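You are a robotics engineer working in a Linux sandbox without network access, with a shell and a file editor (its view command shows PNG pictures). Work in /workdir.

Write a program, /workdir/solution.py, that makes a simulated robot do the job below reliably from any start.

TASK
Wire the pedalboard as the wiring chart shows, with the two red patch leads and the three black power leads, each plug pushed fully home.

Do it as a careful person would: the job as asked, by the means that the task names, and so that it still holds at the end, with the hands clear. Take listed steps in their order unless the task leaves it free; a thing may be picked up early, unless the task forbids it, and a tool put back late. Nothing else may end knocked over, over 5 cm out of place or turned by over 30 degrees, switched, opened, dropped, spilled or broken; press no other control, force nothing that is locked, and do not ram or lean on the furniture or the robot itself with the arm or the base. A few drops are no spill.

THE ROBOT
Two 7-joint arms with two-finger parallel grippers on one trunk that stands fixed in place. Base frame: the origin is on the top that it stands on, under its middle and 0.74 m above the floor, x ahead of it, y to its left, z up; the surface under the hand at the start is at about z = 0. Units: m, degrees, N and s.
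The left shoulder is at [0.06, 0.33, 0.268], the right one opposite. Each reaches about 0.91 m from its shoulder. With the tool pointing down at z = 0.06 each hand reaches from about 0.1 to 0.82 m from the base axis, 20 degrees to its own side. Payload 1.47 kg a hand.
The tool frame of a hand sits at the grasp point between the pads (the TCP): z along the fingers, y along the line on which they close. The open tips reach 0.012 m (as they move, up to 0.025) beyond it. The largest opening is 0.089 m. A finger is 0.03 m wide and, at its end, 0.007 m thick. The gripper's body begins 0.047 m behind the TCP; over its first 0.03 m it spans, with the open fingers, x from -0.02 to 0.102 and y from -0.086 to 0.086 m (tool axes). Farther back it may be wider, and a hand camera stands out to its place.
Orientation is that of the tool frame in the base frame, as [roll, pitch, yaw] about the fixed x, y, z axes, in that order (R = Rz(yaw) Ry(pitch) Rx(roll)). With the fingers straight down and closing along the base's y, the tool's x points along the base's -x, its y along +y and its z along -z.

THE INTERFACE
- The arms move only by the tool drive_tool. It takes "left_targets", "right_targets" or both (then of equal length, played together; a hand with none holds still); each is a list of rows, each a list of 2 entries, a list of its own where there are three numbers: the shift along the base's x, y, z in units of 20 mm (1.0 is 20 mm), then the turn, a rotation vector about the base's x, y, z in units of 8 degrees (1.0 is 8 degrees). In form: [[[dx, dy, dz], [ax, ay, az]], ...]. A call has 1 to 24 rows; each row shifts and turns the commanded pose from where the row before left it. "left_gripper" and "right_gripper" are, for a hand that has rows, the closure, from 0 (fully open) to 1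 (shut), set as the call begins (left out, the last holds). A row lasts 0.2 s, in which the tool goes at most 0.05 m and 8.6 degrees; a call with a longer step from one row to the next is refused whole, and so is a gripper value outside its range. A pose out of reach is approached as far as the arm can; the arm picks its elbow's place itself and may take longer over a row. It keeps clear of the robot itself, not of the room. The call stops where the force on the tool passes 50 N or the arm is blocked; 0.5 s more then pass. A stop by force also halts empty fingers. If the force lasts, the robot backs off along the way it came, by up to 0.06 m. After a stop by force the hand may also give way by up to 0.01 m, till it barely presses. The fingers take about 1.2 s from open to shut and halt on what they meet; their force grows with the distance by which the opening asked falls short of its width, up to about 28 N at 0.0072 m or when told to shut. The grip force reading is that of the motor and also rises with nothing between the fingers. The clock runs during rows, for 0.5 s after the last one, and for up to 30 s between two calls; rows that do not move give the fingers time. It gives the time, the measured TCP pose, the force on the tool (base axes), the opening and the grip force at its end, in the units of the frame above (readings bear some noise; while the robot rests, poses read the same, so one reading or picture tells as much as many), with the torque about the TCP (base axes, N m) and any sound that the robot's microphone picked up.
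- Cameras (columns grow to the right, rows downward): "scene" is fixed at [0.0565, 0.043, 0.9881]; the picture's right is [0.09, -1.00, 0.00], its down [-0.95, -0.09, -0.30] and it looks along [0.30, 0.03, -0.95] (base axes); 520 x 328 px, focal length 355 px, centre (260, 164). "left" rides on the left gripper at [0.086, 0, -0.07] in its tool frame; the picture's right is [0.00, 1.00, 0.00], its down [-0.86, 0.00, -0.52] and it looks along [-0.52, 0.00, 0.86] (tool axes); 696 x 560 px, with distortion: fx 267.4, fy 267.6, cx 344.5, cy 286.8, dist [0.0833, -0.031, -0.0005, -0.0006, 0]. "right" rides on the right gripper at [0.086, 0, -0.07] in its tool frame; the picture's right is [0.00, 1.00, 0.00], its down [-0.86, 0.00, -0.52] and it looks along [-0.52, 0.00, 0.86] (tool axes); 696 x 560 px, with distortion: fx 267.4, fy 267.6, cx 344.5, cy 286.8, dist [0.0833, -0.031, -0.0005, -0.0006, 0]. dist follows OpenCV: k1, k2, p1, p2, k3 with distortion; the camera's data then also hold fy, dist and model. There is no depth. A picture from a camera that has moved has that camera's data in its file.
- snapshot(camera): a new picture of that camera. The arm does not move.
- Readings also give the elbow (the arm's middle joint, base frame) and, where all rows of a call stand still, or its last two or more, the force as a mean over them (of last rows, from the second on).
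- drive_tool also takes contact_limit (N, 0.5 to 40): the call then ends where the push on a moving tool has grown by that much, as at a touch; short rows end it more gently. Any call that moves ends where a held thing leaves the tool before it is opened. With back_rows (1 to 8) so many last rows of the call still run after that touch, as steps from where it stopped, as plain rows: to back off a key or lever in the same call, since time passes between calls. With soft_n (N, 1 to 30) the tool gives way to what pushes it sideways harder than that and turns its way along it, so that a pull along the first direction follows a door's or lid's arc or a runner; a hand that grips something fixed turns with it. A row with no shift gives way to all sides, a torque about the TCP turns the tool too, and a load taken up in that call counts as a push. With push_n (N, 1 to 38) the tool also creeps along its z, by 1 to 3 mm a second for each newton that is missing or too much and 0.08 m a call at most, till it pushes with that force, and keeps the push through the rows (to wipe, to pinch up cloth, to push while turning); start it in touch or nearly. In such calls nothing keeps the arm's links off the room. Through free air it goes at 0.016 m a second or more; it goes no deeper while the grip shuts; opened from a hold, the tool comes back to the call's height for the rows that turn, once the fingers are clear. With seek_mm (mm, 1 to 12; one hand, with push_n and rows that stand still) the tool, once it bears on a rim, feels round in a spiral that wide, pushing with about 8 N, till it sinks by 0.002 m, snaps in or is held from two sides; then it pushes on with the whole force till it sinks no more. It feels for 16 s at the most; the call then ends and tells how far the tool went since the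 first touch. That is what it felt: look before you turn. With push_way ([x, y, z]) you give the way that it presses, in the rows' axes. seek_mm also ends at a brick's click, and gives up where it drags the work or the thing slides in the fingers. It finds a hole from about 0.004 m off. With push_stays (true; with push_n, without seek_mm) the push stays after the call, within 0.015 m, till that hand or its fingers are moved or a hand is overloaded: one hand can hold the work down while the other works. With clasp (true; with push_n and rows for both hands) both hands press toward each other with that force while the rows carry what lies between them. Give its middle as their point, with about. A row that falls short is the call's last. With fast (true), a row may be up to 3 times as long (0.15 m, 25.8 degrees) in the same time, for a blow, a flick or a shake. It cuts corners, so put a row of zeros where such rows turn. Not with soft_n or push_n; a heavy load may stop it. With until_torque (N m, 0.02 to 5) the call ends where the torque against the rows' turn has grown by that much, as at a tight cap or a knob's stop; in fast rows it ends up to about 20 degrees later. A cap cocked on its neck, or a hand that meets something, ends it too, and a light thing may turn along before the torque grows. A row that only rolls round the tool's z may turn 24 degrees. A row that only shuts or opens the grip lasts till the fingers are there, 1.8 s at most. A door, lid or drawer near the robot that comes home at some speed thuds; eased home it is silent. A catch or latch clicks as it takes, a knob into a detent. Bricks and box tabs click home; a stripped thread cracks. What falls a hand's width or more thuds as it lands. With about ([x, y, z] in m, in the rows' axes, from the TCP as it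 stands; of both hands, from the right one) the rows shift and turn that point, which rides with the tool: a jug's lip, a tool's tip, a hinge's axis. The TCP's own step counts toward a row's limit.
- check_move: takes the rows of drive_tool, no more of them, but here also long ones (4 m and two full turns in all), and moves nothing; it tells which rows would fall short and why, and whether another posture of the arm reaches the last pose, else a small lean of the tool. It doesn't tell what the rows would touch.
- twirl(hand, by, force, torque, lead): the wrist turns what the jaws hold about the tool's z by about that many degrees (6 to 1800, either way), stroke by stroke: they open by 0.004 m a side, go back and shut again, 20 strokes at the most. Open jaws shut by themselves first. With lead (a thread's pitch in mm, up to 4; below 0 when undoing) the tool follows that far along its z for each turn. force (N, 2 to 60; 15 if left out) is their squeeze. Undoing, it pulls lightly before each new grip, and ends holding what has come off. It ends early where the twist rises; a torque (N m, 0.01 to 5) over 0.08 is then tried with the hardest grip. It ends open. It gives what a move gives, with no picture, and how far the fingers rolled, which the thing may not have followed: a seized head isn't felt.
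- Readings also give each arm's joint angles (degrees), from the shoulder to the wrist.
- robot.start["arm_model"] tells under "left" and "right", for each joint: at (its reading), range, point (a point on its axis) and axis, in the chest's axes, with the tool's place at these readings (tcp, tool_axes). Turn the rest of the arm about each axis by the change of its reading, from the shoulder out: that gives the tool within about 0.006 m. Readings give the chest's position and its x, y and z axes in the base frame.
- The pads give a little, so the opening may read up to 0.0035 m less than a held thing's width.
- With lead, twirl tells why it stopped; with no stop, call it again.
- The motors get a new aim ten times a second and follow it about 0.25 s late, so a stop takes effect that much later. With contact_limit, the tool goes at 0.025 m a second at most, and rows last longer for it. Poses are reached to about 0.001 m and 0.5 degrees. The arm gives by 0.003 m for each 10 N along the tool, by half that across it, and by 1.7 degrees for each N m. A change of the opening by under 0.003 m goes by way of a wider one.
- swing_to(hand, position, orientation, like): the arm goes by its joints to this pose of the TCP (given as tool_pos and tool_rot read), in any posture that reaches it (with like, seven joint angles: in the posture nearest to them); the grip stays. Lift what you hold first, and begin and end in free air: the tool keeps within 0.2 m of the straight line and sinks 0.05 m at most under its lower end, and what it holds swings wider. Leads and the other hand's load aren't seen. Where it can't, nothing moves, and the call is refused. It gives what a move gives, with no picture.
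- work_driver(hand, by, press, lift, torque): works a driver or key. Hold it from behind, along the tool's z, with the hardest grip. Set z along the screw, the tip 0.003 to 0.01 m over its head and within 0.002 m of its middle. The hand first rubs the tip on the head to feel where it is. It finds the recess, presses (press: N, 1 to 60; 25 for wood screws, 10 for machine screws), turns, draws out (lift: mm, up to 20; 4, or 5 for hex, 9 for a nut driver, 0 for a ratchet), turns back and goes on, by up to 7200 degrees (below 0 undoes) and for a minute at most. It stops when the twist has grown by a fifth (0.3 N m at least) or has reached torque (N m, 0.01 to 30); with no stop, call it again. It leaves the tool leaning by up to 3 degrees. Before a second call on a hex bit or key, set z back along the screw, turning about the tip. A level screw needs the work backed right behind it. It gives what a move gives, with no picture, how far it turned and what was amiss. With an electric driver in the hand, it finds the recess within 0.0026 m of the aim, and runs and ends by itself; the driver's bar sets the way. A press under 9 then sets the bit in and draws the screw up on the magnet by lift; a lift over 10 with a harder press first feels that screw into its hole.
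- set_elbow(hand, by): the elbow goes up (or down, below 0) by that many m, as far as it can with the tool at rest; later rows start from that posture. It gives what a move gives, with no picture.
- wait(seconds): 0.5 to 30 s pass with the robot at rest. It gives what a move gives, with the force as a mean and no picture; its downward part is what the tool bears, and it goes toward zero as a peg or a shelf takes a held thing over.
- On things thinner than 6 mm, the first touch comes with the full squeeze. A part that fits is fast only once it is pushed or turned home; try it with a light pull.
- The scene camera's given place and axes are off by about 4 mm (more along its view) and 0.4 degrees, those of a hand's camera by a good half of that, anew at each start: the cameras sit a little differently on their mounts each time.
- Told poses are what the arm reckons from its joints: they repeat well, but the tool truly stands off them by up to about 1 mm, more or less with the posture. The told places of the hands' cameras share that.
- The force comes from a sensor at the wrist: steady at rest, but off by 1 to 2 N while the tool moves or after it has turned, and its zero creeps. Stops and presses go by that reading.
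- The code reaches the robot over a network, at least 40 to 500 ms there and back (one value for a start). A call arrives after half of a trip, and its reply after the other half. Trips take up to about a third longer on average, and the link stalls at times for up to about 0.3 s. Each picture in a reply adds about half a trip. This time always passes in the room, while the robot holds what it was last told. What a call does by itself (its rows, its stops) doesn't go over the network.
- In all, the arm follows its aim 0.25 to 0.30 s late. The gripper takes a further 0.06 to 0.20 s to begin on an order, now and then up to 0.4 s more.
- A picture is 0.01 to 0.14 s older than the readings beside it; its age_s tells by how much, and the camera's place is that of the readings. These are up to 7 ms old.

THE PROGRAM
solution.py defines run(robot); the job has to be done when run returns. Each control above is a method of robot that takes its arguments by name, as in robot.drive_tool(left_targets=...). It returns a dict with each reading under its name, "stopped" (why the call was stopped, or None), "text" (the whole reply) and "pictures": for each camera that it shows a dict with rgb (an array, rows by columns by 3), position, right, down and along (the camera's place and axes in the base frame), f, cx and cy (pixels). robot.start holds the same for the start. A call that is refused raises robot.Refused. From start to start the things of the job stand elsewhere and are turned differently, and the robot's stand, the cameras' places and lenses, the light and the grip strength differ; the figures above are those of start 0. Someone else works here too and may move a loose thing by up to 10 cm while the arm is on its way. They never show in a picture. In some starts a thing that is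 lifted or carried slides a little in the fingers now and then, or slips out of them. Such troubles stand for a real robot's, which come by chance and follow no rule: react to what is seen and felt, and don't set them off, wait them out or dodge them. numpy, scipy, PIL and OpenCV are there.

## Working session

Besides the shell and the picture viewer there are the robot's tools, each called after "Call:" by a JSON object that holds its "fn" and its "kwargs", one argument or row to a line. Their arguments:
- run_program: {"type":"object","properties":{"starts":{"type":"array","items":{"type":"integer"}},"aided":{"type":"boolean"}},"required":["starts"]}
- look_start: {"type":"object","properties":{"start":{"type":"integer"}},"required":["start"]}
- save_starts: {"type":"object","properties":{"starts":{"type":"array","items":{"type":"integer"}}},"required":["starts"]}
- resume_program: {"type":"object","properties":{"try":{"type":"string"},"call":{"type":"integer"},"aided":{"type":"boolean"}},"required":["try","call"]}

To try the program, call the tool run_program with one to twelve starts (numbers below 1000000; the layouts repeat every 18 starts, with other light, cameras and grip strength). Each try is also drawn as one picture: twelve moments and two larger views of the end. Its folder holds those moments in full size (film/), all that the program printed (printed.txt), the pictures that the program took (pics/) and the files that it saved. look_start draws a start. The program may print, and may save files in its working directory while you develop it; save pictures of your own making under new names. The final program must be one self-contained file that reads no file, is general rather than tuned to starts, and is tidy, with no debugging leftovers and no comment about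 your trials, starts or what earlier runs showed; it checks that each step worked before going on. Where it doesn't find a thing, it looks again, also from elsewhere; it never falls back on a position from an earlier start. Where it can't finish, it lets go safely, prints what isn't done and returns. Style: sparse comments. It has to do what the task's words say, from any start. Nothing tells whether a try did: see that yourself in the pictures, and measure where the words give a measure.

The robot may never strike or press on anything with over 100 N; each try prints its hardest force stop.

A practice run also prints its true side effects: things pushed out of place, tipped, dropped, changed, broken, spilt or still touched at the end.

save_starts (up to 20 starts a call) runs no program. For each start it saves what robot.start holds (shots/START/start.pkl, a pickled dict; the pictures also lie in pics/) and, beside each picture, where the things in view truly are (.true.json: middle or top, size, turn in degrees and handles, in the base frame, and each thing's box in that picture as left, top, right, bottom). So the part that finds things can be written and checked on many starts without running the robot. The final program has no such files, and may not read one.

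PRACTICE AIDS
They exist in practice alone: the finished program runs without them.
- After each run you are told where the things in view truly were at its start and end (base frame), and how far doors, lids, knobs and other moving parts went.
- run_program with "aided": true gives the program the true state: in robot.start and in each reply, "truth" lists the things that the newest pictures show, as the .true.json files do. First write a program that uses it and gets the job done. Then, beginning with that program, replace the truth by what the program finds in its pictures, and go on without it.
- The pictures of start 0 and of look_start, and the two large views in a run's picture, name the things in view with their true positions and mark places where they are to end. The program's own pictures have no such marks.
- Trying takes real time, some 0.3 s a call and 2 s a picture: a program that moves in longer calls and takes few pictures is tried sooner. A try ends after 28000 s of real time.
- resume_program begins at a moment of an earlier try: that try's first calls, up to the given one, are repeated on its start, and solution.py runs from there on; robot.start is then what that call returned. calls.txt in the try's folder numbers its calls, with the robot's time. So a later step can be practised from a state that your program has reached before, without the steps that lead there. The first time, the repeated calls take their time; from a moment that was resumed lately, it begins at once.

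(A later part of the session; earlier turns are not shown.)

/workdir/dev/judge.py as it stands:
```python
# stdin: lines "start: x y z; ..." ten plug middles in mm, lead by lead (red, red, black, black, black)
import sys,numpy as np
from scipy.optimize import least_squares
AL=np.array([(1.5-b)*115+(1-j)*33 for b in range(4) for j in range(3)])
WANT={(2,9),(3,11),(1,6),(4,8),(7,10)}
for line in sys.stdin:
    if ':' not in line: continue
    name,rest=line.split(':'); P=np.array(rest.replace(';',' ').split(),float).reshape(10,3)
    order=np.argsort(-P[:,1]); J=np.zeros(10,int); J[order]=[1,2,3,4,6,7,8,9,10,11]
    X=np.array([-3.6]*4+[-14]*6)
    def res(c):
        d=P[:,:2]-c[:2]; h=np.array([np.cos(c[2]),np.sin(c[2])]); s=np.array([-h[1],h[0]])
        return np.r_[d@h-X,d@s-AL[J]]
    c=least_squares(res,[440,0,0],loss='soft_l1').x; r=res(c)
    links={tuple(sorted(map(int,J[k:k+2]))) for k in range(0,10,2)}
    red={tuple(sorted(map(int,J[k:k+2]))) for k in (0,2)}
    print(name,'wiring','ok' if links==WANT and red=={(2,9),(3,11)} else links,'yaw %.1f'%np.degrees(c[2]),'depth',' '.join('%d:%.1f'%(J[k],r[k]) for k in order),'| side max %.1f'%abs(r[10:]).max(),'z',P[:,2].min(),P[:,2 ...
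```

Call:
{"fn": "run_program", "kwargs": {
  "starts": [1008,1009,1010,1011,1012,1013,1014,1015,1016]
}}

```text
start 1008: the program ran to its end; ended at 635 s after 375 calls; force stops 0; side effects: none; picture: runs/029_start1008/film.png
truly, at the start (base frame, m): red patch lead middle [0.338, 0.01, 0.003]; patch plug middle [0.338, 0.252, 0.007], turned 7.0 degrees; patch plug middle [0.338, -0.232, 0.007], turned 174.0 degrees; red patch lead middle [0.24, 0.107, 0.003]; patch plug middle [0.21, 0.347, 0.007], turned 17.0 degrees; patch plug middle [0.268, -0.133, 0.007], turned 172.0 degrees; black power lead middle [0.367, 0.033, 0.002]; power plug middle [0.369, 0.22, 0.005], turned 179.0 degrees; power plug middle [0.365, -0.154, 0.005], turned 0.0 degrees; black power lead middle [0.297, -0.014, 0.002]; power plug middle [0.292, 0.173, 0.005], turned -179.0 degrees; power plug middle [0.303, -0.201, 0.005], turned 2.0 degrees; black power lead middle [0.196, -0.007, 0.002]; power plug middle [0.165, 0.177, 0.005], turned -171.0 degrees; power plug middle [0.23, -0.191, 0.005], turned 11.0 degrees; pedalboard middle [0.487, 0.014, 0.039], turned -96.0 degrees
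truly, at the end (base frame, m): red patch lead middle [0.331, 0.029, 0.016]; patch plug middle [0.454, 0.156, 0.034], turned 35.0 degrees; patch plug middle [0.43, -0.121, 0.034], turned 87.0 degrees; red patch lead middle [0.33, -0.029, 0.019]; patch plug middle [0.449, 0.107, 0.034], turned 83.0 degrees; patch plug middle [0.424, -0.187, 0.034], turned 89.0 degrees; black power lead middle [0.336, 0.009, 0.015]; power plug middle [0.436, 0.075, 0.034], turned -94.0 degrees; power plug middle [0.424, -0.072, 0.034], turned -98.0 degrees; black power lead middle [0.349, 0.094, 0.018]; power plug middle [0.446, 0.189, 0.034], turned -88.0 degrees; power plug middle [0.429, -0.006, 0.034], turned 91.0 degrees; black power lead middle [0.324, -0.09, 0.02]; power plug middle [0.426, -0.039, 0.034], turned 85.0 degrees; power plug middle [0.416, -0.153, 0.034], turned 84.0 degrees

start 1009: the program ran to its end; ended at 786 s after 427 calls; force stops 0; side effects: none; picture: runs/029_start1009/film.png
truly, at the start (base frame, m): red patch lead middle [0.349, -0.003, 0.004]; patch plug middle [0.341, 0.237, 0.007], turned 11.0 degrees; patch plug middle [0.325, -0.244, 0.007], turned 176.0 degrees; red patch lead middle [0.275, 0.081, 0.003]; patch plug middle [0.281, 0.323, 0.007], turned 12.0 degrees; patch plug middle [0.268, -0.161, 0.007], turned 159.0 degrees; black power lead middle [0.427, -0.077, 0.002]; power plug middle [0.369, 0.101, 0.005], turned 18.0 degrees; power plug middle [0.482, -0.255, 0.005], turned -162.0 degrees; black power lead middle [0.327, -0.037, 0.002]; power plug middle [0.306, 0.143, 0.005], turned 166.0 degrees; power plug middle [0.374, -0.217, 0.005], turned 5.0 degrees; black power lead middle [0.187, 0.073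, 0.002]; power plug middle [0.171, 0.26, 0.005], turned -175.0 degrees; power plug middle [0.205, -0.112, 0.005], turned 6.0 degrees; pedalboard middle [0.488, 0.039, 0.04], turned -85.0 degrees
truly, at the end (base frame, m): red patch lead middle [0.346, -0.023, 0.017]; patch plug middle [0.428, 0.113, 0.034], turned -83.0 degrees; patch plug middle [0.459, -0.18, 0.034], turned -85.0 degrees; red patch lead middle [0.327, 0.013, 0.017]; patch plug middle [0.423, 0.162, 0.034], turned -80.0 degrees; patch plug middle [0.452, -0.115, 0.034], turned -85.0 degrees; black power lead middle [0.347, 0.062, 0.021]; power plug middle [0.409, 0.193, 0.034], turned -79.0 degrees; power plug middle [0.43, -0.001, 0.034], turned 96.0 degrees; black power lead middle [0.338, -0.01, 0.015]; power plug middle [0.421, 0.079, 0.034], turned -83.0 degrees; power plug middle [0.437, -0.067, 0.034], turned 177.0 degrees; black power lead middle [0.342, -0.106, 0.021]; power plug middle [0.433, -0.034, 0.034], turned -84.0 degrees; power plug middle [0.445, -0.148, 0.034], turned 101.0 degrees
Trying again: the jack SUPPLY 12 V wasn't seen

start 1010: the program ran to its end; ended at 634 s after 419 calls; force stops 0; side effects: none; picture: runs/029_start1010/film.png
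truly, at the start (base frame, m): red patch lead middle [0.33, 0.001, 0.004]; patch plug middle [0.343, 0.243, 0.007], turned 177.0 degrees; patch plug middle [0.318, -0.24, 0.007], turned -3.0 degrees; red patch lead middle [0.255, -0.013, 0.003]; patch plug middle [0.265, 0.229, 0.007], turned 8.0 degrees; patch plug middle [0.243, -0.254, 0.007], turned 163.0 degrees; black power lead middle [0.382, -0.06, 0.002]; power plug middle [0.402, 0.126, 0.005], turned 173.0 degrees; power plug middle [0.361, -0.245, 0.005], turned -6.0 degrees; black power lead middle [0.34, 0.062, 0.002]; power plug middle [0.376, 0.244, 0.005], turned -7.0 degrees; power plug middle [0.289, -0.117, 0.005], turned 167.0 degrees; black power lead middle [0.222, -0.039, 0.002]; power plug middle [0.241, 0.147, 0.005], turned 174.0 degrees; power plug middle [0.206, -0.225, 0.005], turned -5.0 degrees; cream control knob middle [0.398, 0.378, 0.01], turned -90.0 degrees
truly, at the end (base frame, m): red patch lead middle [0.338, -0.006, 0.016]; patch plug middle [0.443, 0.134, 0.034], turned 73.0 degrees; patch plug middle [0.455, -0.144, 0.034], turned -89.0 degrees; red patch lead middle [0.344, -0.066, 0.019]; patch plug middle [0.445, 0.085, 0.034], turned 90.0 degrees; patch plug middle [0.458, -0.21, 0.034], turned -92.0 degrees; black power lead middle [0.345, -0.027, 0.015]; power plug middle [0.436, 0.051, 0.034], turned -81.0 degrees; power plug middle [0.443, -0.096, 0.034], turned -89.0 degrees; black power lead middle [0.347, 0.062, 0.02]; power plug middle [0.431, 0.166, 0.034], turned 85.0 degrees; power plug middle [0.44, -0.03, 0.034], turned -89.0 degrees; black power lead middle [0.346, -0.126, 0.02]; power plug middle [0.441, -0.063, 0.034], turned 91.0 degrees; power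 plug middle [0.446, -0.178, 0.034], turned -84.0 degrees
Trying again: the jack FUZZ DC wasn't seen

start 1011: the program ran to its end; ended at 608 s after 384 calls; force stops 0; side effects: none; picture: runs/029_start1011/film.png
truly, at the start (base frame, m): red patch lead middle [0.346, -0.011, 0.003]; patch plug middle [0.34, 0.231, 0.007], turned 9.0 degrees; patch plug middle [0.351, -0.253, 0.007], turned 175.0 degrees; red patch lead middle [0.266, -0.087, 0.004]; patch plug middle [0.158, 0.12, 0.007], turned 37.0 degrees; patch plug middle [0.297, -0.323, 0.007], turned -177.0 degrees; black power lead middle [0.386, -0.089, 0.002]; power plug middle [0.364, 0.096, 0.005], turned -174.0 degrees; power plug middle [0.407, -0.275, 0.005], turned 7.0 degrees; black power lead middle [0.276, 0.086, 0.002]; power plug middle [0.24, 0.269, 0.005], turned -169.0 degrees; power plug middle [0.31, -0.098, 0.005], turned 12.0 degrees; black power lead middle [0.218, -0.016, 0.002]; power plug middle [0.218, 0.171, 0.005], turned -180.0 degrees; power plug middle [0.222, -0.203, 0.005], turned 1.0 degrees; pedalboard middle [0.495, 0.025, 0.039], turned -87.0 degrees
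truly, at the end (base frame, m): red patch lead middle [0.33, 0.012, 0.016]; patch plug middle [0.429, 0.158, 0.034], turned 82.0 degrees; patch plug middle [0.454, -0.118, 0.034], turned -86.0 degrees; red patch lead middle [0.34, -0.046, 0.019]; patch plug middle [0.434, 0.11, 0.034], turned 93.0 degrees; patch plug middle [0.46, -0.184, 0.034], turned 97.0 degrees; black power lead middle [0.341, -0.01, 0.015]; power plug middle [0.426, 0.076, 0.034], turned -85.0 degrees; power plug middle [0.439, -0.071, 0.034], turned 98.0 degrees; black power lead middle [0.338, 0.08, 0.018]; power plug middle [0.416, 0.19, 0.034], turned -80.0 degrees; power plug middle [0.434, -0.005, 0.034], turned 100.0 degrees; black power lead middle [0.344, -0.104, 0.02]; power plug middle [0.437, -0.038, 0.034], turned 34.0 degrees; power plug middle [0.447, -0.152, 0.034], turned -80.0 degrees

start 1012: the program ran to its end; ended at 626 s after 406 calls; force stops 0; side effects: none; picture: runs/029_start1012/film.png
truly, at the start (base frame, m): red patch lead middle [0.342, 0.005, 0.003]; patch plug middle [0.339, 0.247, 0.007], turned 9.0 degrees; patch plug middle [0.344, -0.237, 0.007], turned 173.0 degrees; red patch lead middle [0.266, -0.079, 0.003]; patch plug middle [0.267, 0.163, 0.007], turned 10.0 degrees; patch plug middle [0.262, -0.321, 0.007], turned 165.0 degrees; black power lead middle [0.374, 0.01, 0.002]; power plug middle [0.374, 0.197, 0.005], turned 179.0 degrees; power plug middle [0.374, -0.177, 0.005], turned 1.0 degrees; black power lead middle [0.301, 0.114, 0.002]; power plug middle [0.281, 0.3, 0.005], turned -174.0 degrees; power plug middle [0.321, -0.071, 0.005], turned 7.0 degrees; black power lead middle [0.216, -0.061, 0.002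]; power plug middle [0.205, 0.125, 0.005], turned -177.0 degrees; power plug middle [0.23, -0.247, 0.005], turned 4.0 degrees; pedalboard middle [0.482, -0.016, 0.039], turned -85.0 degrees
truly, at the end (base frame, m): red patch lead middle [0.321, -0.037, 0.016]; patch plug middle [0.412, 0.113, 0.034], turned 33.0 degrees; patch plug middle [0.452, -0.162, 0.034], turned -83.0 degrees; red patch lead middle [0.333, -0.095, 0.018]; patch plug middle [0.419, 0.065, 0.034], turned -79.0 degrees; patch plug middle [0.461, -0.227, 0.034], turned -84.0 degrees; black power lead middle [0.331, -0.049, 0.016]; power plug middle [0.413, 0.031, 0.034], turned -77.0 degrees; power plug middle [0.435, -0.115, 0.034], turned -82.0 degrees; black power lead middle [0.324, 0.033, 0.016]; power plug middle [0.397, 0.144, 0.034], turned -81.0 degrees; power plug middle [0.425, -0.049, 0.034], turned -84.0 degrees; black power lead middle [0.341, -0.154, 0.019]; power plug middle [0.43, -0.082, 0.034], turned 98.0 degrees; power plug middle [0.446, -0.196, 0.034], turned -82.0 degrees
Trying again: a finger came down on something

start 1013: the program ran to its end; ended at 619 s after 390 calls; force stops 0; side effects: none; picture: runs/029_start1013/film.png
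truly, at the start (base frame, m): red patch lead middle [0.352, 0.055, 0.003]; patch plug middle [0.361, 0.297, 0.007], turned -175.0 degrees; patch plug middle [0.34, -0.187, 0.007], turned -2.0 degrees; red patch lead middle [0.307, -0.072, 0.003]; patch plug middle [0.268, 0.167, 0.007], turned 24.0 degrees; patch plug middle [0.344, -0.311, 0.007], turned 168.0 degrees; black power lead middle [0.301, -0.017, 0.005]; power plug middle [0.143, 0.02, 0.006], turned 94.0 degrees; power plug middle [0.375, -0.164, 0.005], turned -178.0 degrees; black power lead middle [0.325, 0.126, 0.002]; power plug middle [0.329, 0.313, 0.005], turned 178.0 degrees; power plug middle [0.322, -0.061, 0.005], turned -1.0 degrees; black power lead middle [0.216, 0.041, 0.002]; power plug middle [0.222, 0.228, 0.005], turned 178.0 degrees; power plug middle [0.214, -0.145, 0.005], turned -1.0 degrees; pedalboard middle [0.498, -0.007, 0.039], turned -93.0 degrees
truly, at the end (base frame, m): red patch lead middle [0.338, 0.009, 0.013]; patch plug middle [0.446, 0.133, 0.034], turned -92.0 degrees; patch plug middle [0.438, -0.144, 0.034], turned -93.0 degrees; red patch lead middle [0.334, -0.058, 0.017]; patch plug middle [0.445, 0.084, 0.034], turned -90.0 degrees; patch plug middle [0.437, -0.21, 0.034], turned 104.0 degrees; black power lead middle [0.35, 0.082, 0.021]; power plug middle [0.437, 0.167, 0.034], turned 88.0 degrees; power plug middle [0.431, -0.029, 0.034], turned 90.0 degrees; black power lead middle [0.343, -0.005, 0.019]; power plug middle [0.434, 0.052, 0.034], turned 90.0 degrees; power plug middle [0.43, -0.095, 0.034], turned 88.0 degrees; black power lead middle [0.331, -0.121, 0.019]; power plug middle [0.43, -0.062, 0.034], turned -97.0 degrees; power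 plug middle [0.427, -0.177, 0.034], turned 87.0 degrees
Trying again: the left hand didn't get there: stopped in row 11 (left hand): the force on the tool changed by as much as was asked; the commanded pose now lies on the row's line, as far along as the tool got

start 1014: the program ran to its end; ended at 744 s after 439 calls; force stops 0; side effects: none; picture: runs/029_start1014/film.png
truly, at the start (base frame, m): red patch lead middle [0.38, -0.109, 0.003]; patch plug middle [0.328, 0.127, 0.007], turned 23.0 degrees; patch plug middle [0.432, -0.345, 0.007], turned -176.0 degrees; red patch lead middle [0.285, 0.057, 0.003]; patch plug middle [0.294, 0.299, 0.007], turned 8.0 degrees; patch plug middle [0.274, -0.185, 0.007], turned 163.0 degrees; black power lead middle [0.399, 0.02, 0.003]; power plug middle [0.395, 0.206, 0.005], turned 0.0 degrees; power plug middle [0.386, -0.165, 0.006], turned -168.0 degrees; black power lead middle [0.374, 0.097, 0.003]; power plug middle [0.337, 0.28, 0.005], turned -171.0 degrees; power plug middle [0.423, -0.083, 0.006], turned 9.0 degrees; black power lead middle [0.221, -0.043, 0.002]; power plug middle [0.208, 0.143, 0.005], turned -176.0 degrees; power plug middle [0.237, -0.229, 0.005], turned 5.0 degrees; pedalboard middle [0.501, -0.013, 0.039], turned -90.0 degrees
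truly, at the end (base frame, m): red patch lead middle [0.341, -0.071, 0.021]; patch plug middle [0.441, 0.075, 0.034], turned -88.0 degrees; patch plug middle [0.45, -0.22, 0.034], turned -90.0 degrees; red patch lead middle [0.333, -0.015, 0.016]; patch plug middle [0.44, 0.124, 0.034], turned -87.0 degrees; patch plug middle [0.448, -0.154, 0.034], turned -89.0 degrees; black power lead middle [0.352, 0.052, 0.015]; power plug middle [0.428, 0.156, 0.034], turned 86.0 degrees; power plug middle [0.434, -0.04, 0.034], turned 106.0 degrees; black power lead middle [0.343, -0.031, 0.012]; power plug middle [0.432, 0.041, 0.034], turned 91.0 degrees; power plug middle [0.436, -0.106, 0.033], turned 95.0 degrees; black power lead middle [0.338, -0.131, 0.027]; power plug middle [0.435, -0.073, 0.034], turned 92.0 degrees; power plug middle [0.439, -0.187, 0.034], turned -91.0 degrees
Trying again: the lead caught or slipped: stopped in row 7 (right hand): the force on the tool changed by as much as was asked; the commanded pose now lies on the row's line, as far along as the tool got
Trying again: a finger came down on something
Trying again: the right hand didn't get there: stopped in row 16 (right hand): the force on the tool changed by as much as was asked; the commanded pose now lies on the row's line, as far along as the tool got

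start 1015: the program ran to its end; ended at 615 s after 378 calls; force stops 0; side effects: none; picture: runs/029_start1015/film.png
truly, at the start (base frame, m): red patch lead middle [0.337, 0.01, 0.004]; patch plug middle [0.339, 0.252, 0.007], turned 179.0 degrees; patch plug middle [0.339, -0.232, 0.007], turned 1.0 degrees; red patch lead middle [0.24, -0.064, 0.003]; patch plug middle [0.194, 0.173, 0.007], turned 156.0 degrees; patch plug middle [0.288, -0.301, 0.007], turned 19.0 degrees; black power lead middle [0.351, 0.033, 0.004]; power plug middle [0.369, 0.217, 0.005], turned 179.0 degrees; power plug middle [0.289, -0.14, 0.005], turned -31.0 degrees; black power lead middle [0.331, -0.049, 0.002]; power plug middle [0.289, 0.132, 0.005], turned 5.0 degrees; power plug middle [0.386, -0.228, 0.005], turned -167.0 degrees; black power lead middle [0.261, 0.052, 0.003]; power plug middle [0.283, 0.238, 0.005], turned -6.0 degrees; power plug middle [0.212, -0.126, 0.006], turned 158.0 degrees; wiring chart middle [0.661, 0.02, 0.191], turned -90.0 degrees
truly, at the end (base frame, m): red patch lead middle [0.328, 0.019, 0.016]; patch plug middle [0.445, 0.162, 0.034], turned -93.0 degrees; patch plug middle [0.421, -0.132, 0.034], turned -98.0 degrees; red patch lead middle [0.327, 0.08, 0.016]; patch plug middle [0.449, 0.211, 0.034], turned 84.0 degrees; patch plug middle [0.426, -0.066, 0.034], turned 88.0 degrees; black power lead middle [0.337, 0.052, 0.018]; power plug middle [0.432, 0.13, 0.034], turned 85.0 degrees; power plug middle [0.42, -0.017, 0.034], turned 86.0 degrees; black power lead middle [0.335, -0.041, 0.021]; power plug middle [0.423, 0.016, 0.034], turned -95.0 degrees; power plug middle [0.414, -0.098, 0.034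], turned -93.0 degrees; black power lead middle [0.347, 0.15, 0.02]; power plug middle [0.441, 0.244, 0.034], turned 88.0 degrees; power plug middle [0.425, 0.049, 0.034], turned 86.0 degrees

start 1016: the program ran to its end; ended at 665 s after 406 calls; force stops 0; side effects: none; picture: runs/029_start1016/film.png
truly, at the start (base frame, m): red patch lead middle [0.356, -0.109, 0.003]; patch plug middle [0.337, 0.133, 0.007], turned 12.0 degrees; patch plug middle [0.375, -0.35, 0.007], turned 177.0 degrees; red patch lead middle [0.26, 0.062, 0.003]; patch plug middle [0.246, 0.303, 0.007], turned 13.0 degrees; patch plug middle [0.273, -0.18, 0.007], turned 169.0 degrees; black power lead middle [0.373, 0.003, 0.002]; power plug middle [0.372, 0.189, 0.005], turned 179.0 degrees; power plug middle [0.374, -0.184, 0.005], turned 3.0 degrees; black power lead middle [0.299, -0.024, 0.002]; power plug middle [0.286, 0.162, 0.005], turned -176.0 degrees; power plug middle [0.313, -0.21, 0.005], turned 5.0 degrees; black power lead middle [0.186, -0.006, 0.002]; power plug middle [0.23, 0.175, 0.005], turned 166.0 degrees; power plug middle [0.145, -0.188, 0.005], turned -13.0 degrees; wiring chart middle [0.661, 0.02, 0.191], turned -90.0 degrees
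truly, at the end (base frame, m): red patch lead middle [0.319, 0.015, 0.015]; patch plug middle [0.443, 0.153, 0.034], turned -96.0 degrees; patch plug middle [0.406, -0.14, 0.034], turned 85.0 degrees; red patch lead middle [0.321, 0.067, 0.015]; patch plug middle [0.449, 0.201, 0.034], turned 82.0 degrees; patch plug middle [0.414, -0.074, 0.034], turned 85.0 degrees; black power lead middle [0.32, -0.012, 0.019]; power plug middle [0.414, 0.009, 0.034], turned -97.0 degrees; power plug middle [0.4, -0.106, 0.034], turned -102.0 degrees; black power lead middle [0.327, 0.042, 0.019]; power plug middle [0.429, 0.121, 0.034], turned -95.0 degrees; power plug middle [0.41, -0.025, 0.034], turned 83.0 degrees; black power lead middle [0.342, 0.146, 0.02]; power plug middle [0.443, 0.235, 0.034], turned 89.0 degrees; power plug middle [0.418, 0.041, 0.034], turned 87.0 degrees
```

```bash
cd /workdir && md5sum solution.py dev/solution_v9.py && python dev/judge.py <<E
1008: 454 156 34;430 -121 34;449 107 34;424 -187 34;436 75 34;424 -72 34;446 189 34;429 -6 34;426 -39 34;416 -153 34
1009: 428 113 34;459 -180 34;423 162 34;452 -115 34;409 193 34;430 -1 34;421 79 34;437 -67 34;433 -34 34;445 -148 34
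1010: 443 134 34;455 -144 34;445 85 34;458 -210 34;436 51 34;443 -96 34;431 166 34;440 -30 34;441 -63 34;446 -178 34
1011: 429 158 34;454 -118 34;434 110 34;460 -184 34;426 76 34;439 -71 34;416 190 34;434 -5 34;437 -38 34;447 -152 34
1012: 412 113 34;452 -162 34;419 65 34;461 -227 34;413 31 34;435 -115 34;397 144 34;425 -49 34;430 -82 34;446 -196 34
1013: 446 133 34;438 -144 34;445 84 34;437 -210 34;437 167 34;431 -29 34;434 52 34;430 -95 34;430 -62 34;427 -177 34
1014: 441 75 34;450 -220 34;440 124 34;448 -154 34;428 156 34;434 -40 34;432 41 34;436 -106 33;435 -73 34;439 -187 34
1015: 445 162 34;421 -132 34;449 211 34;426 -66 34;432 130 34;420 -17 34;423 16 34;414 -98 34;441 244 34;425 49 34
1016: 443 153 34;406 -140 34;449 201 34;414 -74 34;414 9 34;400 -106 34;429 121 34;410 -25 34;443 235 34;418 41 34
E
for r in runs/029_start*; do echo "$r: $(grep -c . $r/printed.txt) lines, not done: $(grep -c 'Not done' $r/printed.txt)"; done
```

```text
feb5a2c1fc67fd3bb77f4dba65216cf5  solution.py
feb5a2c1fc67fd3bb77f4dba65216cf5  dev/solution_v9.py
1008 wiring ok yaw -4.9 depth 1:0.0 2:0.4 3:-0.3 4:-0.1 6:-0.1 7:-0.3 8:0.6 9:0.4 10:-0.4 11:0.1 | side max 1.1 z 34.0 34.0
1009 wiring ok yaw 6.0 depth 1:-0.1 2:0.1 3:-0.1 4:-0.2 6:0.4 7:-0.1 8:0.4 9:-0.1 10:-0.2 11:-0.0 | side max 1.2 z 34.0 34.0
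1010 wiring ok yaw 2.5 depth 1:-0.1 2:0.1 3:-0.1 4:-0.1 6:0.3 7:-0.1 8:0.4 9:-0.1 10:-0.2 11:-0.0 | side max 0.7 z 34.0 34.0
1011 wiring ok yaw 5.1 depth 1:0.0 2:-0.3 3:0.4 4:-0.3 6:0.4 7:0.5 8:-0.5 9:-0.2 10:0.2 11:-0.1 | side max 1.0 z 34.0 34.0
1012 wiring ok yaw 8.2 depth 1:-0.0 2:-0.0 3:0.0 4:-0.4 6:0.0 7:0.2 8:0.5 9:0.2 10:-0.3 11:-0.3 | side max 1.1 z 34.0 34.0
1013 wiring ok yaw -1.6 depth 1:0.1 2:-0.3 3:0.1 4:0.4 6:-0.3 7:-0.4 8:0.6 9:-0.5 10:-0.1 11:0.4 | side max 1.3 z 34.0 34.0
1014 wiring ok yaw 1.7 depth 1:-0.2 2:0.4 3:-0.1 4:0.3 6:-0.2 7:-0.2 8:-0.2 9:-0.0 10:0.4 11:-0.0 | side max 0.9 z 33.0 34.0
1015 wiring ok yaw -4.6 depth 1:-0.1 2:0.1 3:0.1 4:0.1 6:-0.4 7:0.3 8:-0.0 9:-0.5 10:0.5 11:-0.1 | side max 1.1 z 34.0 34.0
1016 wiring ok yaw -7.2 depth 1:0.1 2:-0.1 3:-0.0 4:0.5 6:-0.3 7:-0.3 8:0.0 9:-0.2 10:0.3 11:0.1 | side max 1.2 z 34.0 34.0
runs/029_start1008: 0 lines, not done: 0
runs/029_start1009: 1 lines, not done: 0
runs/029_start1010: 1 lines, not done: 0
runs/029_start1011: 0 lines, not done: 0
runs/029_start1012: 1 lines, not done: 0
runs/029_start1013: 1 lines, not done: 0
runs/029_start1014: 3 lines, not done: 0
runs/029_start1015: 0 lines, not done: 0
runs/029_start1016: 0 lines, not done: 0
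```

View /workdir/runs/029_start1014/film.png

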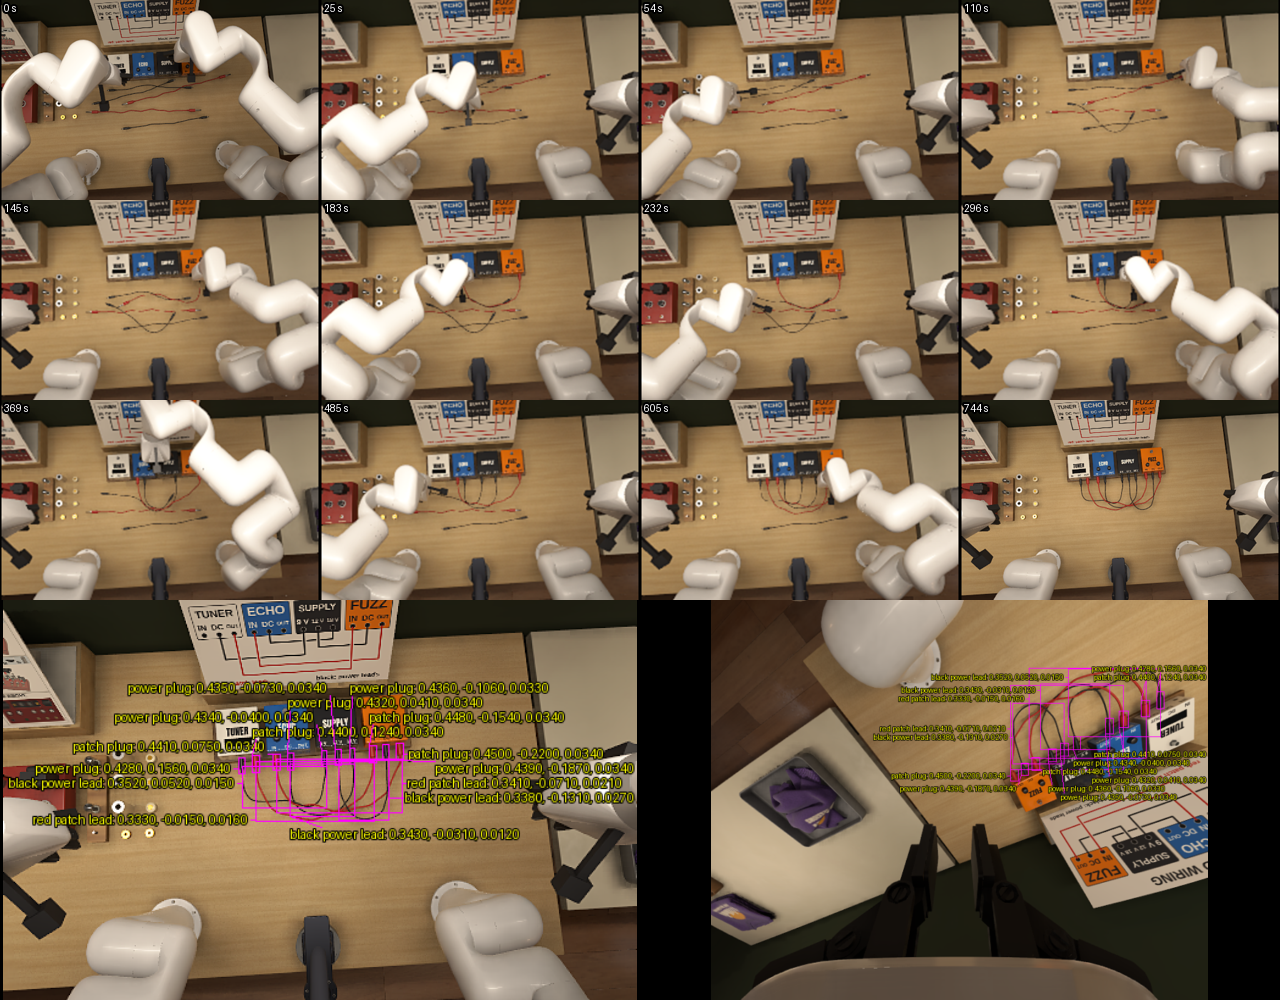

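Call:
{"fn": "run_program", "kwargs": {
  "starts": [1017,1018,1019,1020,1021,1022,1023,1024,1025]
}}

```text
start 1017: the program ran to its end; ended at 701 s after 406 calls; force stops 0; side effects: none; picture: runs/030_start1017/film.png
truly, at the start (base frame, m): red patch lead middle [0.361, -0.048, 0.003]; patch plug middle [0.336, 0.193, 0.007], turned -7.0 degrees; patch plug middle [0.385, -0.288, 0.007], turned -175.0 degrees; red patch lead middle [0.284, -0.018, 0.003]; patch plug middle [0.272, 0.224, 0.007], turned 18.0 degrees; patch plug middle [0.294, -0.26, 0.007], turned 160.0 degrees; black power lead middle [0.389, 0.052, 0.002]; power plug middle [0.391, 0.238, 0.005], turned 179.0 degrees; power plug middle [0.387, -0.135, 0.005], turned 0.0 degrees; black power lead middle [0.333, 0.086, 0.002]; power plug middle [0.36, 0.27, 0.005], turned 171.0 degrees; power plug middle [0.306, -0.099, 0.005], turned -8.0 degrees; black power lead middle [0.23, -0.08, 0.002]; power plug middle [0.219, 0.106, 0.005], turned -177.0 degrees; power plug middle [0.245, -0.266, 0.005], turned 4.0 degrees; cream control knob middle [0.398, 0.378, 0.01], turned -90.0 degrees
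truly, at the end (base frame, m): red patch lead middle [0.328, -0.012, 0.021]; patch plug middle [0.428, 0.144, 0.034], turned 90.0 degrees; patch plug middle [0.426, -0.151, 0.034], turned 89.0 degrees; red patch lead middle [0.317, 0.055, 0.016]; patch plug middle [0.428, 0.193, 0.034], turned -87.0 degrees; patch plug middle [0.426, -0.085, 0.034], turned -95.0 degrees; black power lead middle [0.331, 0.013, 0.026]; power plug middle [0.417, 0.111, 0.034], turned -85.0 degrees; power plug middle [0.417, -0.036, 0.034], turned -90.0 degrees; black power lead middle [0.345, -0.019, 0.018]; power plug middle [0.417, -0.003, 0.034], turned 91.0 degrees; power plug middle [0.416, -0.117, 0.034], turned 86.0 degrees; black power lead middle [0.329, 0.126, 0.021]; power plug middle [0.418, 0.226, 0.034], turned 89.0 degrees; power plug middle [0.417, 0.03, 0.034], turned -88.0 degrees
Trying again: the right hand didn't get there: stopped in row 24 (right hand): the force on the tool changed by as much as was asked; the commanded pose now lies on the row's line, as far along as the tool got
Trying again: the right hand didn't get there: stopped in row 8 (right hand): the force on the tool changed by as much as was asked; the commanded pose now lies on the row's line, as far along as the tool got

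start 1018: the program ran to its end; ended at 823 s after 433 calls; force stops 0; side effects: none; picture: runs/030_start1018/film.png
truly, at the start (base frame, m): red patch lead middle [0.369, -0.128, 0.004]; patch plug middle [0.345, 0.112, 0.007], turned -175.0 degrees; patch plug middle [0.403, -0.368, 0.007], turned 7.0 degrees; red patch lead middle [0.291, -0.015, 0.004]; patch plug middle [0.268, 0.224, 0.007], turned -179.0 degrees; patch plug middle [0.311, -0.255, 0.007], turned 6.0 degrees; black power lead middle [0.377, -0.014, 0.002]; power plug middle [0.381, 0.173, 0.005], turned 177.0 degrees; power plug middle [0.368, -0.201, 0.005], turned -1.0 degrees; black power lead middle [0.281, 0.127, 0.002]; power plug middle [0.275, 0.313, 0.005], turned -178.0 degrees; power plug middle [0.285, -0.059, 0.005], turned 4.0 degrees; black power lead middle [0.219, 0.003, 0.002]; power plug middle [0.194, 0.188, 0.005], turned -172.0 degrees; power plug middle [0.247, -0.182, 0.005], turned 9.0 degrees; cream control knob middle [0.398, 0.378, 0.01], turned -90.0 degrees
truly, at the end (base frame, m): red patch lead middle [0.352, -0.028, 0.017]; patch plug middle [0.436, 0.133, 0.034], turned 91.0 degrees; patch plug middle [0.442, -0.162, 0.034], turned 90.0 degrees; red patch lead middle [0.327, 0.04, 0.018]; patch plug middle [0.435, 0.182, 0.034], turned -90.0 degrees; patch plug middle [0.441, -0.096, 0.034], turned -88.0 degrees; black power lead middle [0.369, -0.036, 0.019]; power plug middle [0.429, -0.015, 0.034], turned -92.0 degrees; power plug middle [0.431, -0.129, 0.034], turned -90.0 degrees; black power lead middle [0.338, 0.113, 0.02]; power plug middle [0.424, 0.214, 0.034], turned -85.0 degrees; power plug middle [0.428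, 0.019, 0.034], turned 99.0 degrees; black power lead middle [0.333, 0.022, 0.018]; power plug middle [0.427, 0.099, 0.034], turned 91.0 degrees; power plug middle [0.429, -0.048, 0.034], turned 96.0 degrees

start 1019: the program ran to its end; ended at 730 s after 422 calls; force stops 0; side effects: none; picture: runs/030_start1019/film.png
truly, at the start (base frame, m): red patch lead middle [0.324, -0.018, 0.003]; patch plug middle [0.337, 0.224, 0.007], turned 4.0 degrees; patch plug middle [0.31, -0.259, 0.007], turned 170.0 degrees; red patch lead middle [0.234, 0.086, 0.003]; patch plug middle [0.196, 0.325, 0.007], turned 19.0 degrees; patch plug middle [0.269, -0.153, 0.007], turned 174.0 degrees; black power lead middle [0.397, 0.085, 0.002]; power plug middle [0.403, 0.272, 0.005], turned 177.0 degrees; power plug middle [0.39, -0.101, 0.005], turned -1.0 degrees; black power lead middle [0.407, -0.088, 0.003]; power plug middle [0.388, 0.098, 0.006], turned -160.0 degrees; power plug middle [0.422, -0.274, 0.005], turned 4.0 degrees; black power lead middle [0.24, -0.048, 0.002]; power plug middle [0.208, 0.136, 0.005], turned -170.0 degrees; power plug middle [0.275, -0.232, 0.005], turned 11.0 degrees; wiring chart middle [0.661, 0.02, 0.191], turned -90.0 degrees
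truly, at the end (base frame, m): red patch lead middle [0.34, -0.011, 0.014]; patch plug middle [0.438, 0.139, 0.034], turned 91.0 degrees; patch plug middle [0.455, -0.155, 0.034], turned -89.0 degrees; red patch lead middle [0.332, 0.04, 0.018]; patch plug middle [0.435, 0.188, 0.034], turned -86.0 degrees; patch plug middle [0.452, -0.089, 0.034], turned 95.0 degrees; black power lead middle [0.343, 0.026, 0.014]; power plug middle [0.43, 0.106, 0.034], turned -86.0 degrees; power plug middle [0.439, -0.041, 0.034], turned -84.0 degrees; black power lead middle [0.345, -0.079, 0.018]; power plug middle [0.437, -0.008, 0.034], turned -85.0 degrees; power plug middle [0.444, -0.123, 0.034], turned 97.0 degrees; black power lead middle [0.341, 0.115, 0.019]; power plug middle [0.423, 0.22, 0.034], turned -83.0 degrees; power plug middle [0.435, 0.025, 0.034], turned 96.0 degrees

start 1020: the program ran to its end; ended at 1319 s after 607 calls; force stops 0; side effects: none; picture: runs/030_start1020/film.png
truly, at the start (base frame, m): red patch lead middle [0.263, 0.08, 0.003]; patch plug middle [0.438, 0.247, 0.007], turned -38.0 degrees; patch plug middle [0.087, -0.086, 0.007], turned 126.0 degrees; red patch lead middle [0.29, 0.191, 0.003]; patch plug middle [0.461, 0.362, 0.007], turned -35.0 degrees; patch plug middle [0.117, 0.021, 0.007], turned 120.0 degrees; black power lead middle [0.327, 0.078, 0.002]; power plug middle [0.456, 0.213, 0.005], turned 136.0 degrees; power plug middle [0.198, -0.057, 0.005], turned -43.0 degrees; black power lead middle [0.325, 0.173, 0.002]; power plug middle [0.456, 0.307, 0.005], turned 135.0 degrees; power plug middle [0.196, 0.039, 0.005], turned -44.0 degrees; black power lead middle [0.238, 0.248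, 0.002]; power plug middle [0.353, 0.395, 0.005], turned 142.0 degrees; power plug middle [0.125, 0.099, 0.005], turned -37.0 degrees; wiring chart middle [0.558, -0.097, 0.191], turned -133.0 degrees
truly, at the end (base frame, m): red patch lead middle [0.299, 0.106, 0.013]; patch plug middle [0.466, 0.134, 0.034], turned -127.0 degrees; patch plug middle [0.286, -0.078, 0.034], turned -131.0 degrees; red patch lead middle [0.259, 0.054, 0.017]; patch plug middle [0.434, 0.097, 0.034], turned 50.0 degrees; patch plug middle [0.244, -0.128, 0.034], turned 51.0 degrees; black power lead middle [0.346, 0.113, 0.032]; power plug middle [0.479, 0.166, 0.034], turned -123.0 degrees; power plug middle [0.352, 0.018, 0.033], turned -149.0 degrees; black power lead middle [0.288, 0.087, 0.021]; power plug middle [0.405, 0.078, 0.034], turned -136.0 degrees; power plug middle [0.31, -0.034, 0.034], turned -128.0 degrees; black power lead middle [0.216, 0.007, 0.02]; power plug middle [0.332, -0.009, 0.034], turned 15.0 degrees; power plug middle [0.257, -0.096, 0.034], turned -129.0 degrees
Trying again: the right hand didn't get there: stopped in row 7 (right hand): the force on the tool changed by as much as was asked; the commanded pose now lies on the row's line, as far along as the tool got
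Trying again: the right hand didn't get there: stopped in row 10 (right hand): the force on the tool changed by as much as was asked; the commanded pose now lies on the row's line, as far along as the tool got
Trying again: a finger came down on something
Trying again: a finger came down on something
Trying again: a finger came down on something
Trying again: the lead caught or slipped: stopped in row 2 (right hand): the arm was blocked (forearm on something outside); the commanded pose is now the measured one

start 1021: the program ran to its end; ended at 672 s after 394 calls; force stops 0; side effects: none; picture: runs/030_start1021/film.png
truly, at the start (base frame, m): red patch lead middle [0.339, 0.027, 0.003]; patch plug middle [0.336, 0.269, 0.007], turned 8.0 degrees; patch plug middle [0.343, -0.215, 0.007], turned 174.0 degrees; red patch lead middle [0.275, 0.052, 0.003]; patch plug middle [0.28, 0.294, 0.007], turned 9.0 degrees; patch plug middle [0.268, -0.19, 0.007], turned 164.0 degrees; black power lead middle [0.376, -0.009, 0.002]; power plug middle [0.376, 0.177, 0.005], turned 179.0 degrees; power plug middle [0.375, -0.196, 0.005], turned 0.0 degrees; black power lead middle [0.296, 0.019, 0.002]; power plug middle [0.289, 0.206, 0.005], turned -178.0 degrees; power plug middle [0.304, -0.167, 0.005], turned 3.0 degrees; black power lead middle [0.238, -0.078, 0.002]; power plug middle [0.244, 0.108, 0.005], turned 178.0 degrees; power plug middle [0.236, -0.265, 0.005], turned -1.0 degrees; pedalboard middle [0.485, -0.019, 0.039], turned -86.0 degrees
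truly, at the end (base frame, m): red patch lead middle [0.328, -0.031, 0.016]; patch plug middle [0.423, 0.113, 0.034], turned -79.0 degrees; patch plug middle [0.454, -0.163, 0.034], turned -84.0 degrees; red patch lead middle [0.338, -0.093, 0.018]; patch plug middle [0.428, 0.064, 0.034], turned -77.0 degrees; patch plug middle [0.462, -0.229, 0.034], turned -86.0 degrees; black power lead middle [0.333, 0.035, 0.015]; power plug middle [0.409, 0.144, 0.034], turned -81.0 degrees; power plug middle [0.431, -0.05, 0.034], turned -85.0 degrees; black power lead middle [0.336, -0.05, 0.018]; power plug middle [0.422, 0.03, 0.034], turned 93.0 degrees; power plug middle [0.439, -0.116, 0.034], turned 97.0 degrees; black power lead middle [0.344, -0.152, 0.02]; power plug middle [0.435, -0.083, 0.034], turned 95.0 degrees; power plug middle [0.448, -0.197, 0.034], turned -84.0 degrees
Trying again: the left hand didn't get there: stopped in row 10 (left hand): the force on the tool changed by as much as was asked; the commanded pose now lies on the row's line, as far along as the tool got

start 1022: the program ran to its end; ended at 577 s after 371 calls; force stops 0; side effects: none; picture: runs/030_start1022/film.png
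truly, at the start (base frame, m): red patch lead middle [0.324, -0.014, 0.003]; patch plug middle [0.298, 0.225, 0.007], turned -171.0 degrees; patch plug middle [0.317, -0.255, 0.007], turned 165.0 degrees; red patch lead middle [0.268, 0.06, 0.003]; patch plug middle [0.26, 0.302, 0.007], turned 12.0 degrees; patch plug middle [0.273, -0.182, 0.007], turned 167.0 degrees; black power lead middle [0.382, -0.033, 0.002]; power plug middle [0.383, 0.154, 0.005], turned 179.0 degrees; power plug middle [0.379, -0.219, 0.005], turned 0.0 degrees; black power lead middle [0.361, 0.118, 0.002]; power plug middle [0.334, 0.303, 0.005], turned -171.0 degrees; power plug middle [0.392, -0.066, 0.006], turned 8.0 degrees; black power lead middle [0.204, 0.007, 0.002]; power plug middle [0.214, -0.18, 0.005], turned 3.0 degrees; cream control knob middle [0.458, 0.378, 0.01], turned -90.0 degrees; cream control knob middle [0.398, 0.378, 0.01], turned -90.0 degrees
truly, at the end (base frame, m): red patch lead middle [0.33, -0.071, 0.015]; patch plug middle [0.436, 0.076, 0.034], turned -76.0 degrees; patch plug middle [0.438, -0.219, 0.034], turned -92.0 degrees; red patch lead middle [0.326, -0.015, 0.016]; patch plug middle [0.435, 0.125, 0.034], turned 88.0 degrees; patch plug middle [0.438, -0.153, 0.034], turned -102.0 degrees; black power lead middle [0.36, -0.038, 0.016]; power plug middle [0.426, 0.043, 0.034], turned -90.0 degrees; power plug middle [0.427, -0.105, 0.034], turned -89.0 degrees; black power lead middle [0.337, 0.057, 0.017]; power plug middle [0.424, 0.158, 0.034], turned -89.0 degrees; power plug middle [0.427, -0.038, 0.034], turned -89.0 degrees; black power lead middle [0.33, -0.134, 0.02]; power plug middle [0.427, -0.071, 0.035], turned -100.0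 degrees; power plug middle [0.428, -0.187, 0.034], turned 92.0 degrees

start 1023: the program ran to its end; ended at 781 s after 462 calls; force stops 0; side effects: none; picture: runs/030_start1023/film.png
truly, at the start (base frame, m): red patch lead middle [0.361, 0.052, 0.003]; patch plug middle [0.387, 0.292, 0.007], turned 174.0 degrees; patch plug middle [0.339, -0.189, 0.007], turned -5.0 degrees; red patch lead middle [0.241, -0.027, 0.003]; patch plug middle [0.268, 0.213, 0.007], turned 4.0 degrees; patch plug middle [0.212, -0.268, 0.007], turned 159.0 degrees; black power lead middle [0.386, 0.001, 0.023]; power plug middle [0.477, 0.13, 0.069], turned 119.0 degrees; power plug middle [0.381, -0.175, 0.005], turned 3.0 degrees; black power lead middle [0.298, 0.067, 0.002]; power plug middle [0.31, 0.254, 0.005], turned 176.0 degrees; power plug middle [0.287, -0.119, 0.005], turned -3.0 degrees; black power lead middle [0.201, 0.024, 0.002]; power plug middle [0.207, 0.21, 0.005], turned 178.0 degrees; power plug middle [0.199, -0.163, 0.005], turned -1.0 degrees; pedalboard middle [0.485, 0.013, 0.039], turned -91.0 degrees
truly, at the end (base frame, m): red patch lead middle [0.317, 0.012, 0.016]; patch plug middle [0.426, 0.151, 0.034], turned 69.0 degrees; patch plug middle [0.429, -0.127, 0.034], turned -101.0 degrees; red patch lead middle [0.321, -0.046, 0.019]; patch plug middle [0.427, 0.102, 0.034], turned -44.0 degrees; patch plug middle [0.43, -0.193, 0.034], turned -100.0 degrees; black power lead middle [0.322, -0.104, 0.021]; power plug middle [0.418, -0.045, 0.034], turned 90.0 degrees; power plug middle [0.419, -0.16, 0.034], turned 87.0 degrees; black power lead middle [0.324, -0.008, 0.015]; power plug middle [0.417, 0.069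, 0.034], turned 85.0 degrees; power plug middle [0.418, -0.078, 0.034], turned 110.0 degrees; black power lead middle [0.327, 0.082, 0.022]; power plug middle [0.415, 0.184, 0.034], turned -86.0 degrees; power plug middle [0.418, -0.012, 0.034], turned 92.0 degrees
Trying again: the right hand didn't get there: stopped in row 16 (right hand): the force on the tool changed by as much as was asked; the commanded pose now lies on the row's line, as far along as the tool got
Trying again: the lead caught or slipped: stopped in row 7 (right hand): the force on the tool changed by as much as was asked; the commanded pose now lies on the row's line, as far along as the tool got

start 1024: the program ran to its end; ended at 640 s after 380 calls; force stops 0; side effects: none; picture: runs/030_start1024/film.png
truly, at the start (base frame, m): red patch lead middle [0.335, -0.004, 0.003]; patch plug middle [0.334, 0.238, 0.007], turned 9.0 degrees; patch plug middle [0.335, -0.246, 0.007], turned 172.0 degrees; red patch lead middle [0.256, 0.056, 0.003]; patch plug middle [0.246, 0.296, 0.007], turned -2.0 degrees; patch plug middle [0.268, -0.185, 0.007], turned -179.0 degrees; black power lead middle [0.375, 0.001, 0.002]; power plug middle [0.38, 0.187, 0.005], turned 173.0 degrees; power plug middle [0.371, -0.186, 0.005], turned -1.0 degrees; black power lead middle [0.305, 0.028, 0.003]; power plug middle [0.366, 0.199, 0.006], turned 161.0 degrees; power plug middle [0.301, -0.157, 0.005], turned 5.0 degrees; black power lead middle [0.257, 0.125, 0.002]; power plug middle [0.292, 0.306, 0.005], turned 173.0 degrees; power plug middle [0.243, -0.055, 0.005], turned 14.0 degrees; pedalboard middle [0.48, 0.001, 0.039], turned -88.0 degrees
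truly, at the end (base frame, m): red patch lead middle [0.314, -0.007, 0.015]; patch plug middle [0.418, 0.137, 0.034], turned -85.0 degrees; patch plug middle [0.432, -0.141, 0.034], turned -89.0 degrees; red patch lead middle [0.321, -0.065, 0.019]; patch plug middle [0.42, 0.088, 0.034], turned -86.0 degrees; patch plug middle [0.436, -0.207, 0.034], turned 96.0 degrees; black power lead middle [0.321, -0.025, 0.017]; power plug middle [0.412, 0.054, 0.034], turned -83.0 degrees; power plug middle [0.42, -0.093, 0.034], turned -87.0 degrees; black power lead middle [0.324, 0.062, 0.019]; power plug middle [0.406, 0.169, 0.034], turned -84.0 degrees; power plug middle [0.416, -0.027, 0.034], turned 94.0 degrees; black power lead middle [0.323, -0.124, 0.02]; power plug middle [0.418, -0.059, 0.034], turned 93.0 degrees; power plug middle [0.424, -0.174, 0.034], turned -87.0 degrees

start 1025: the program ran to its end; ended at 696 s after 389 calls; force stops 0; side effects: none; picture: runs/030_start1025/film.png
truly, at the start (base frame, m): red patch lead middle [0.338, 0.002, 0.003]; patch plug middle [0.339, 0.244, 0.007], turned 7.0 degrees; patch plug middle [0.337, -0.24, 0.007], turned 173.0 degrees; red patch lead middle [0.225, 0.059, 0.004]; patch plug middle [0.248, 0.3, 0.007], turned -5.0 degrees; patch plug middle [0.2, -0.182, 0.007], turned 175.0 degrees; black power lead middle [0.371, 0.087, 0.002]; power plug middle [0.371, 0.274, 0.005], turned 179.0 degrees; power plug middle [0.37, -0.099, 0.005], turned 0.0 degrees; black power lead middle [0.298, -0.034, 0.002]; power plug middle [0.3, 0.153, 0.005], turned 179.0 degrees; power plug middle [0.298, -0.22, 0.005], turned 0.0 degrees; black power lead middle [0.208, 0.088, 0.002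]; power plug middle [0.191, 0.274, 0.005], turned -175.0 degrees; power plug middle [0.228, -0.098, 0.005], turned 5.0 degrees; pedalboard middle [0.488, -0.014, 0.039], turned -89.0 degrees
truly, at the end (base frame, m): red patch lead middle [0.321, -0.018, 0.014]; patch plug middle [0.428, 0.123, 0.034], turned -84.0 degrees; patch plug middle [0.437, -0.155, 0.034], turned -89.0 degrees; red patch lead middle [0.327, -0.07, 0.019]; patch plug middle [0.43, 0.074, 0.034], turned -86.0 degrees; patch plug middle [0.44, -0.221, 0.034], turned -89.0 degrees; black power lead middle [0.332, -0.032, 0.018]; power plug middle [0.42, 0.041, 0.034], turned 90.0 degrees; power plug middle [0.425, -0.107, 0.034], turned -88.0 degrees; black power lead middle [0.331, -0.127, 0.017]; power plug middle [0.424, -0.073, 0.034], turned -39.0 degrees; power plug middle [0.428, -0.188, 0.034], turned 93.0 degrees; black power lead middle [0.331, 0.052, 0.022]; power plug middle [0.417, 0.155, 0.034], turned -87.0 degrees; power plug middle [0.423, -0.04, 0.034], turned -98.0 degrees
```

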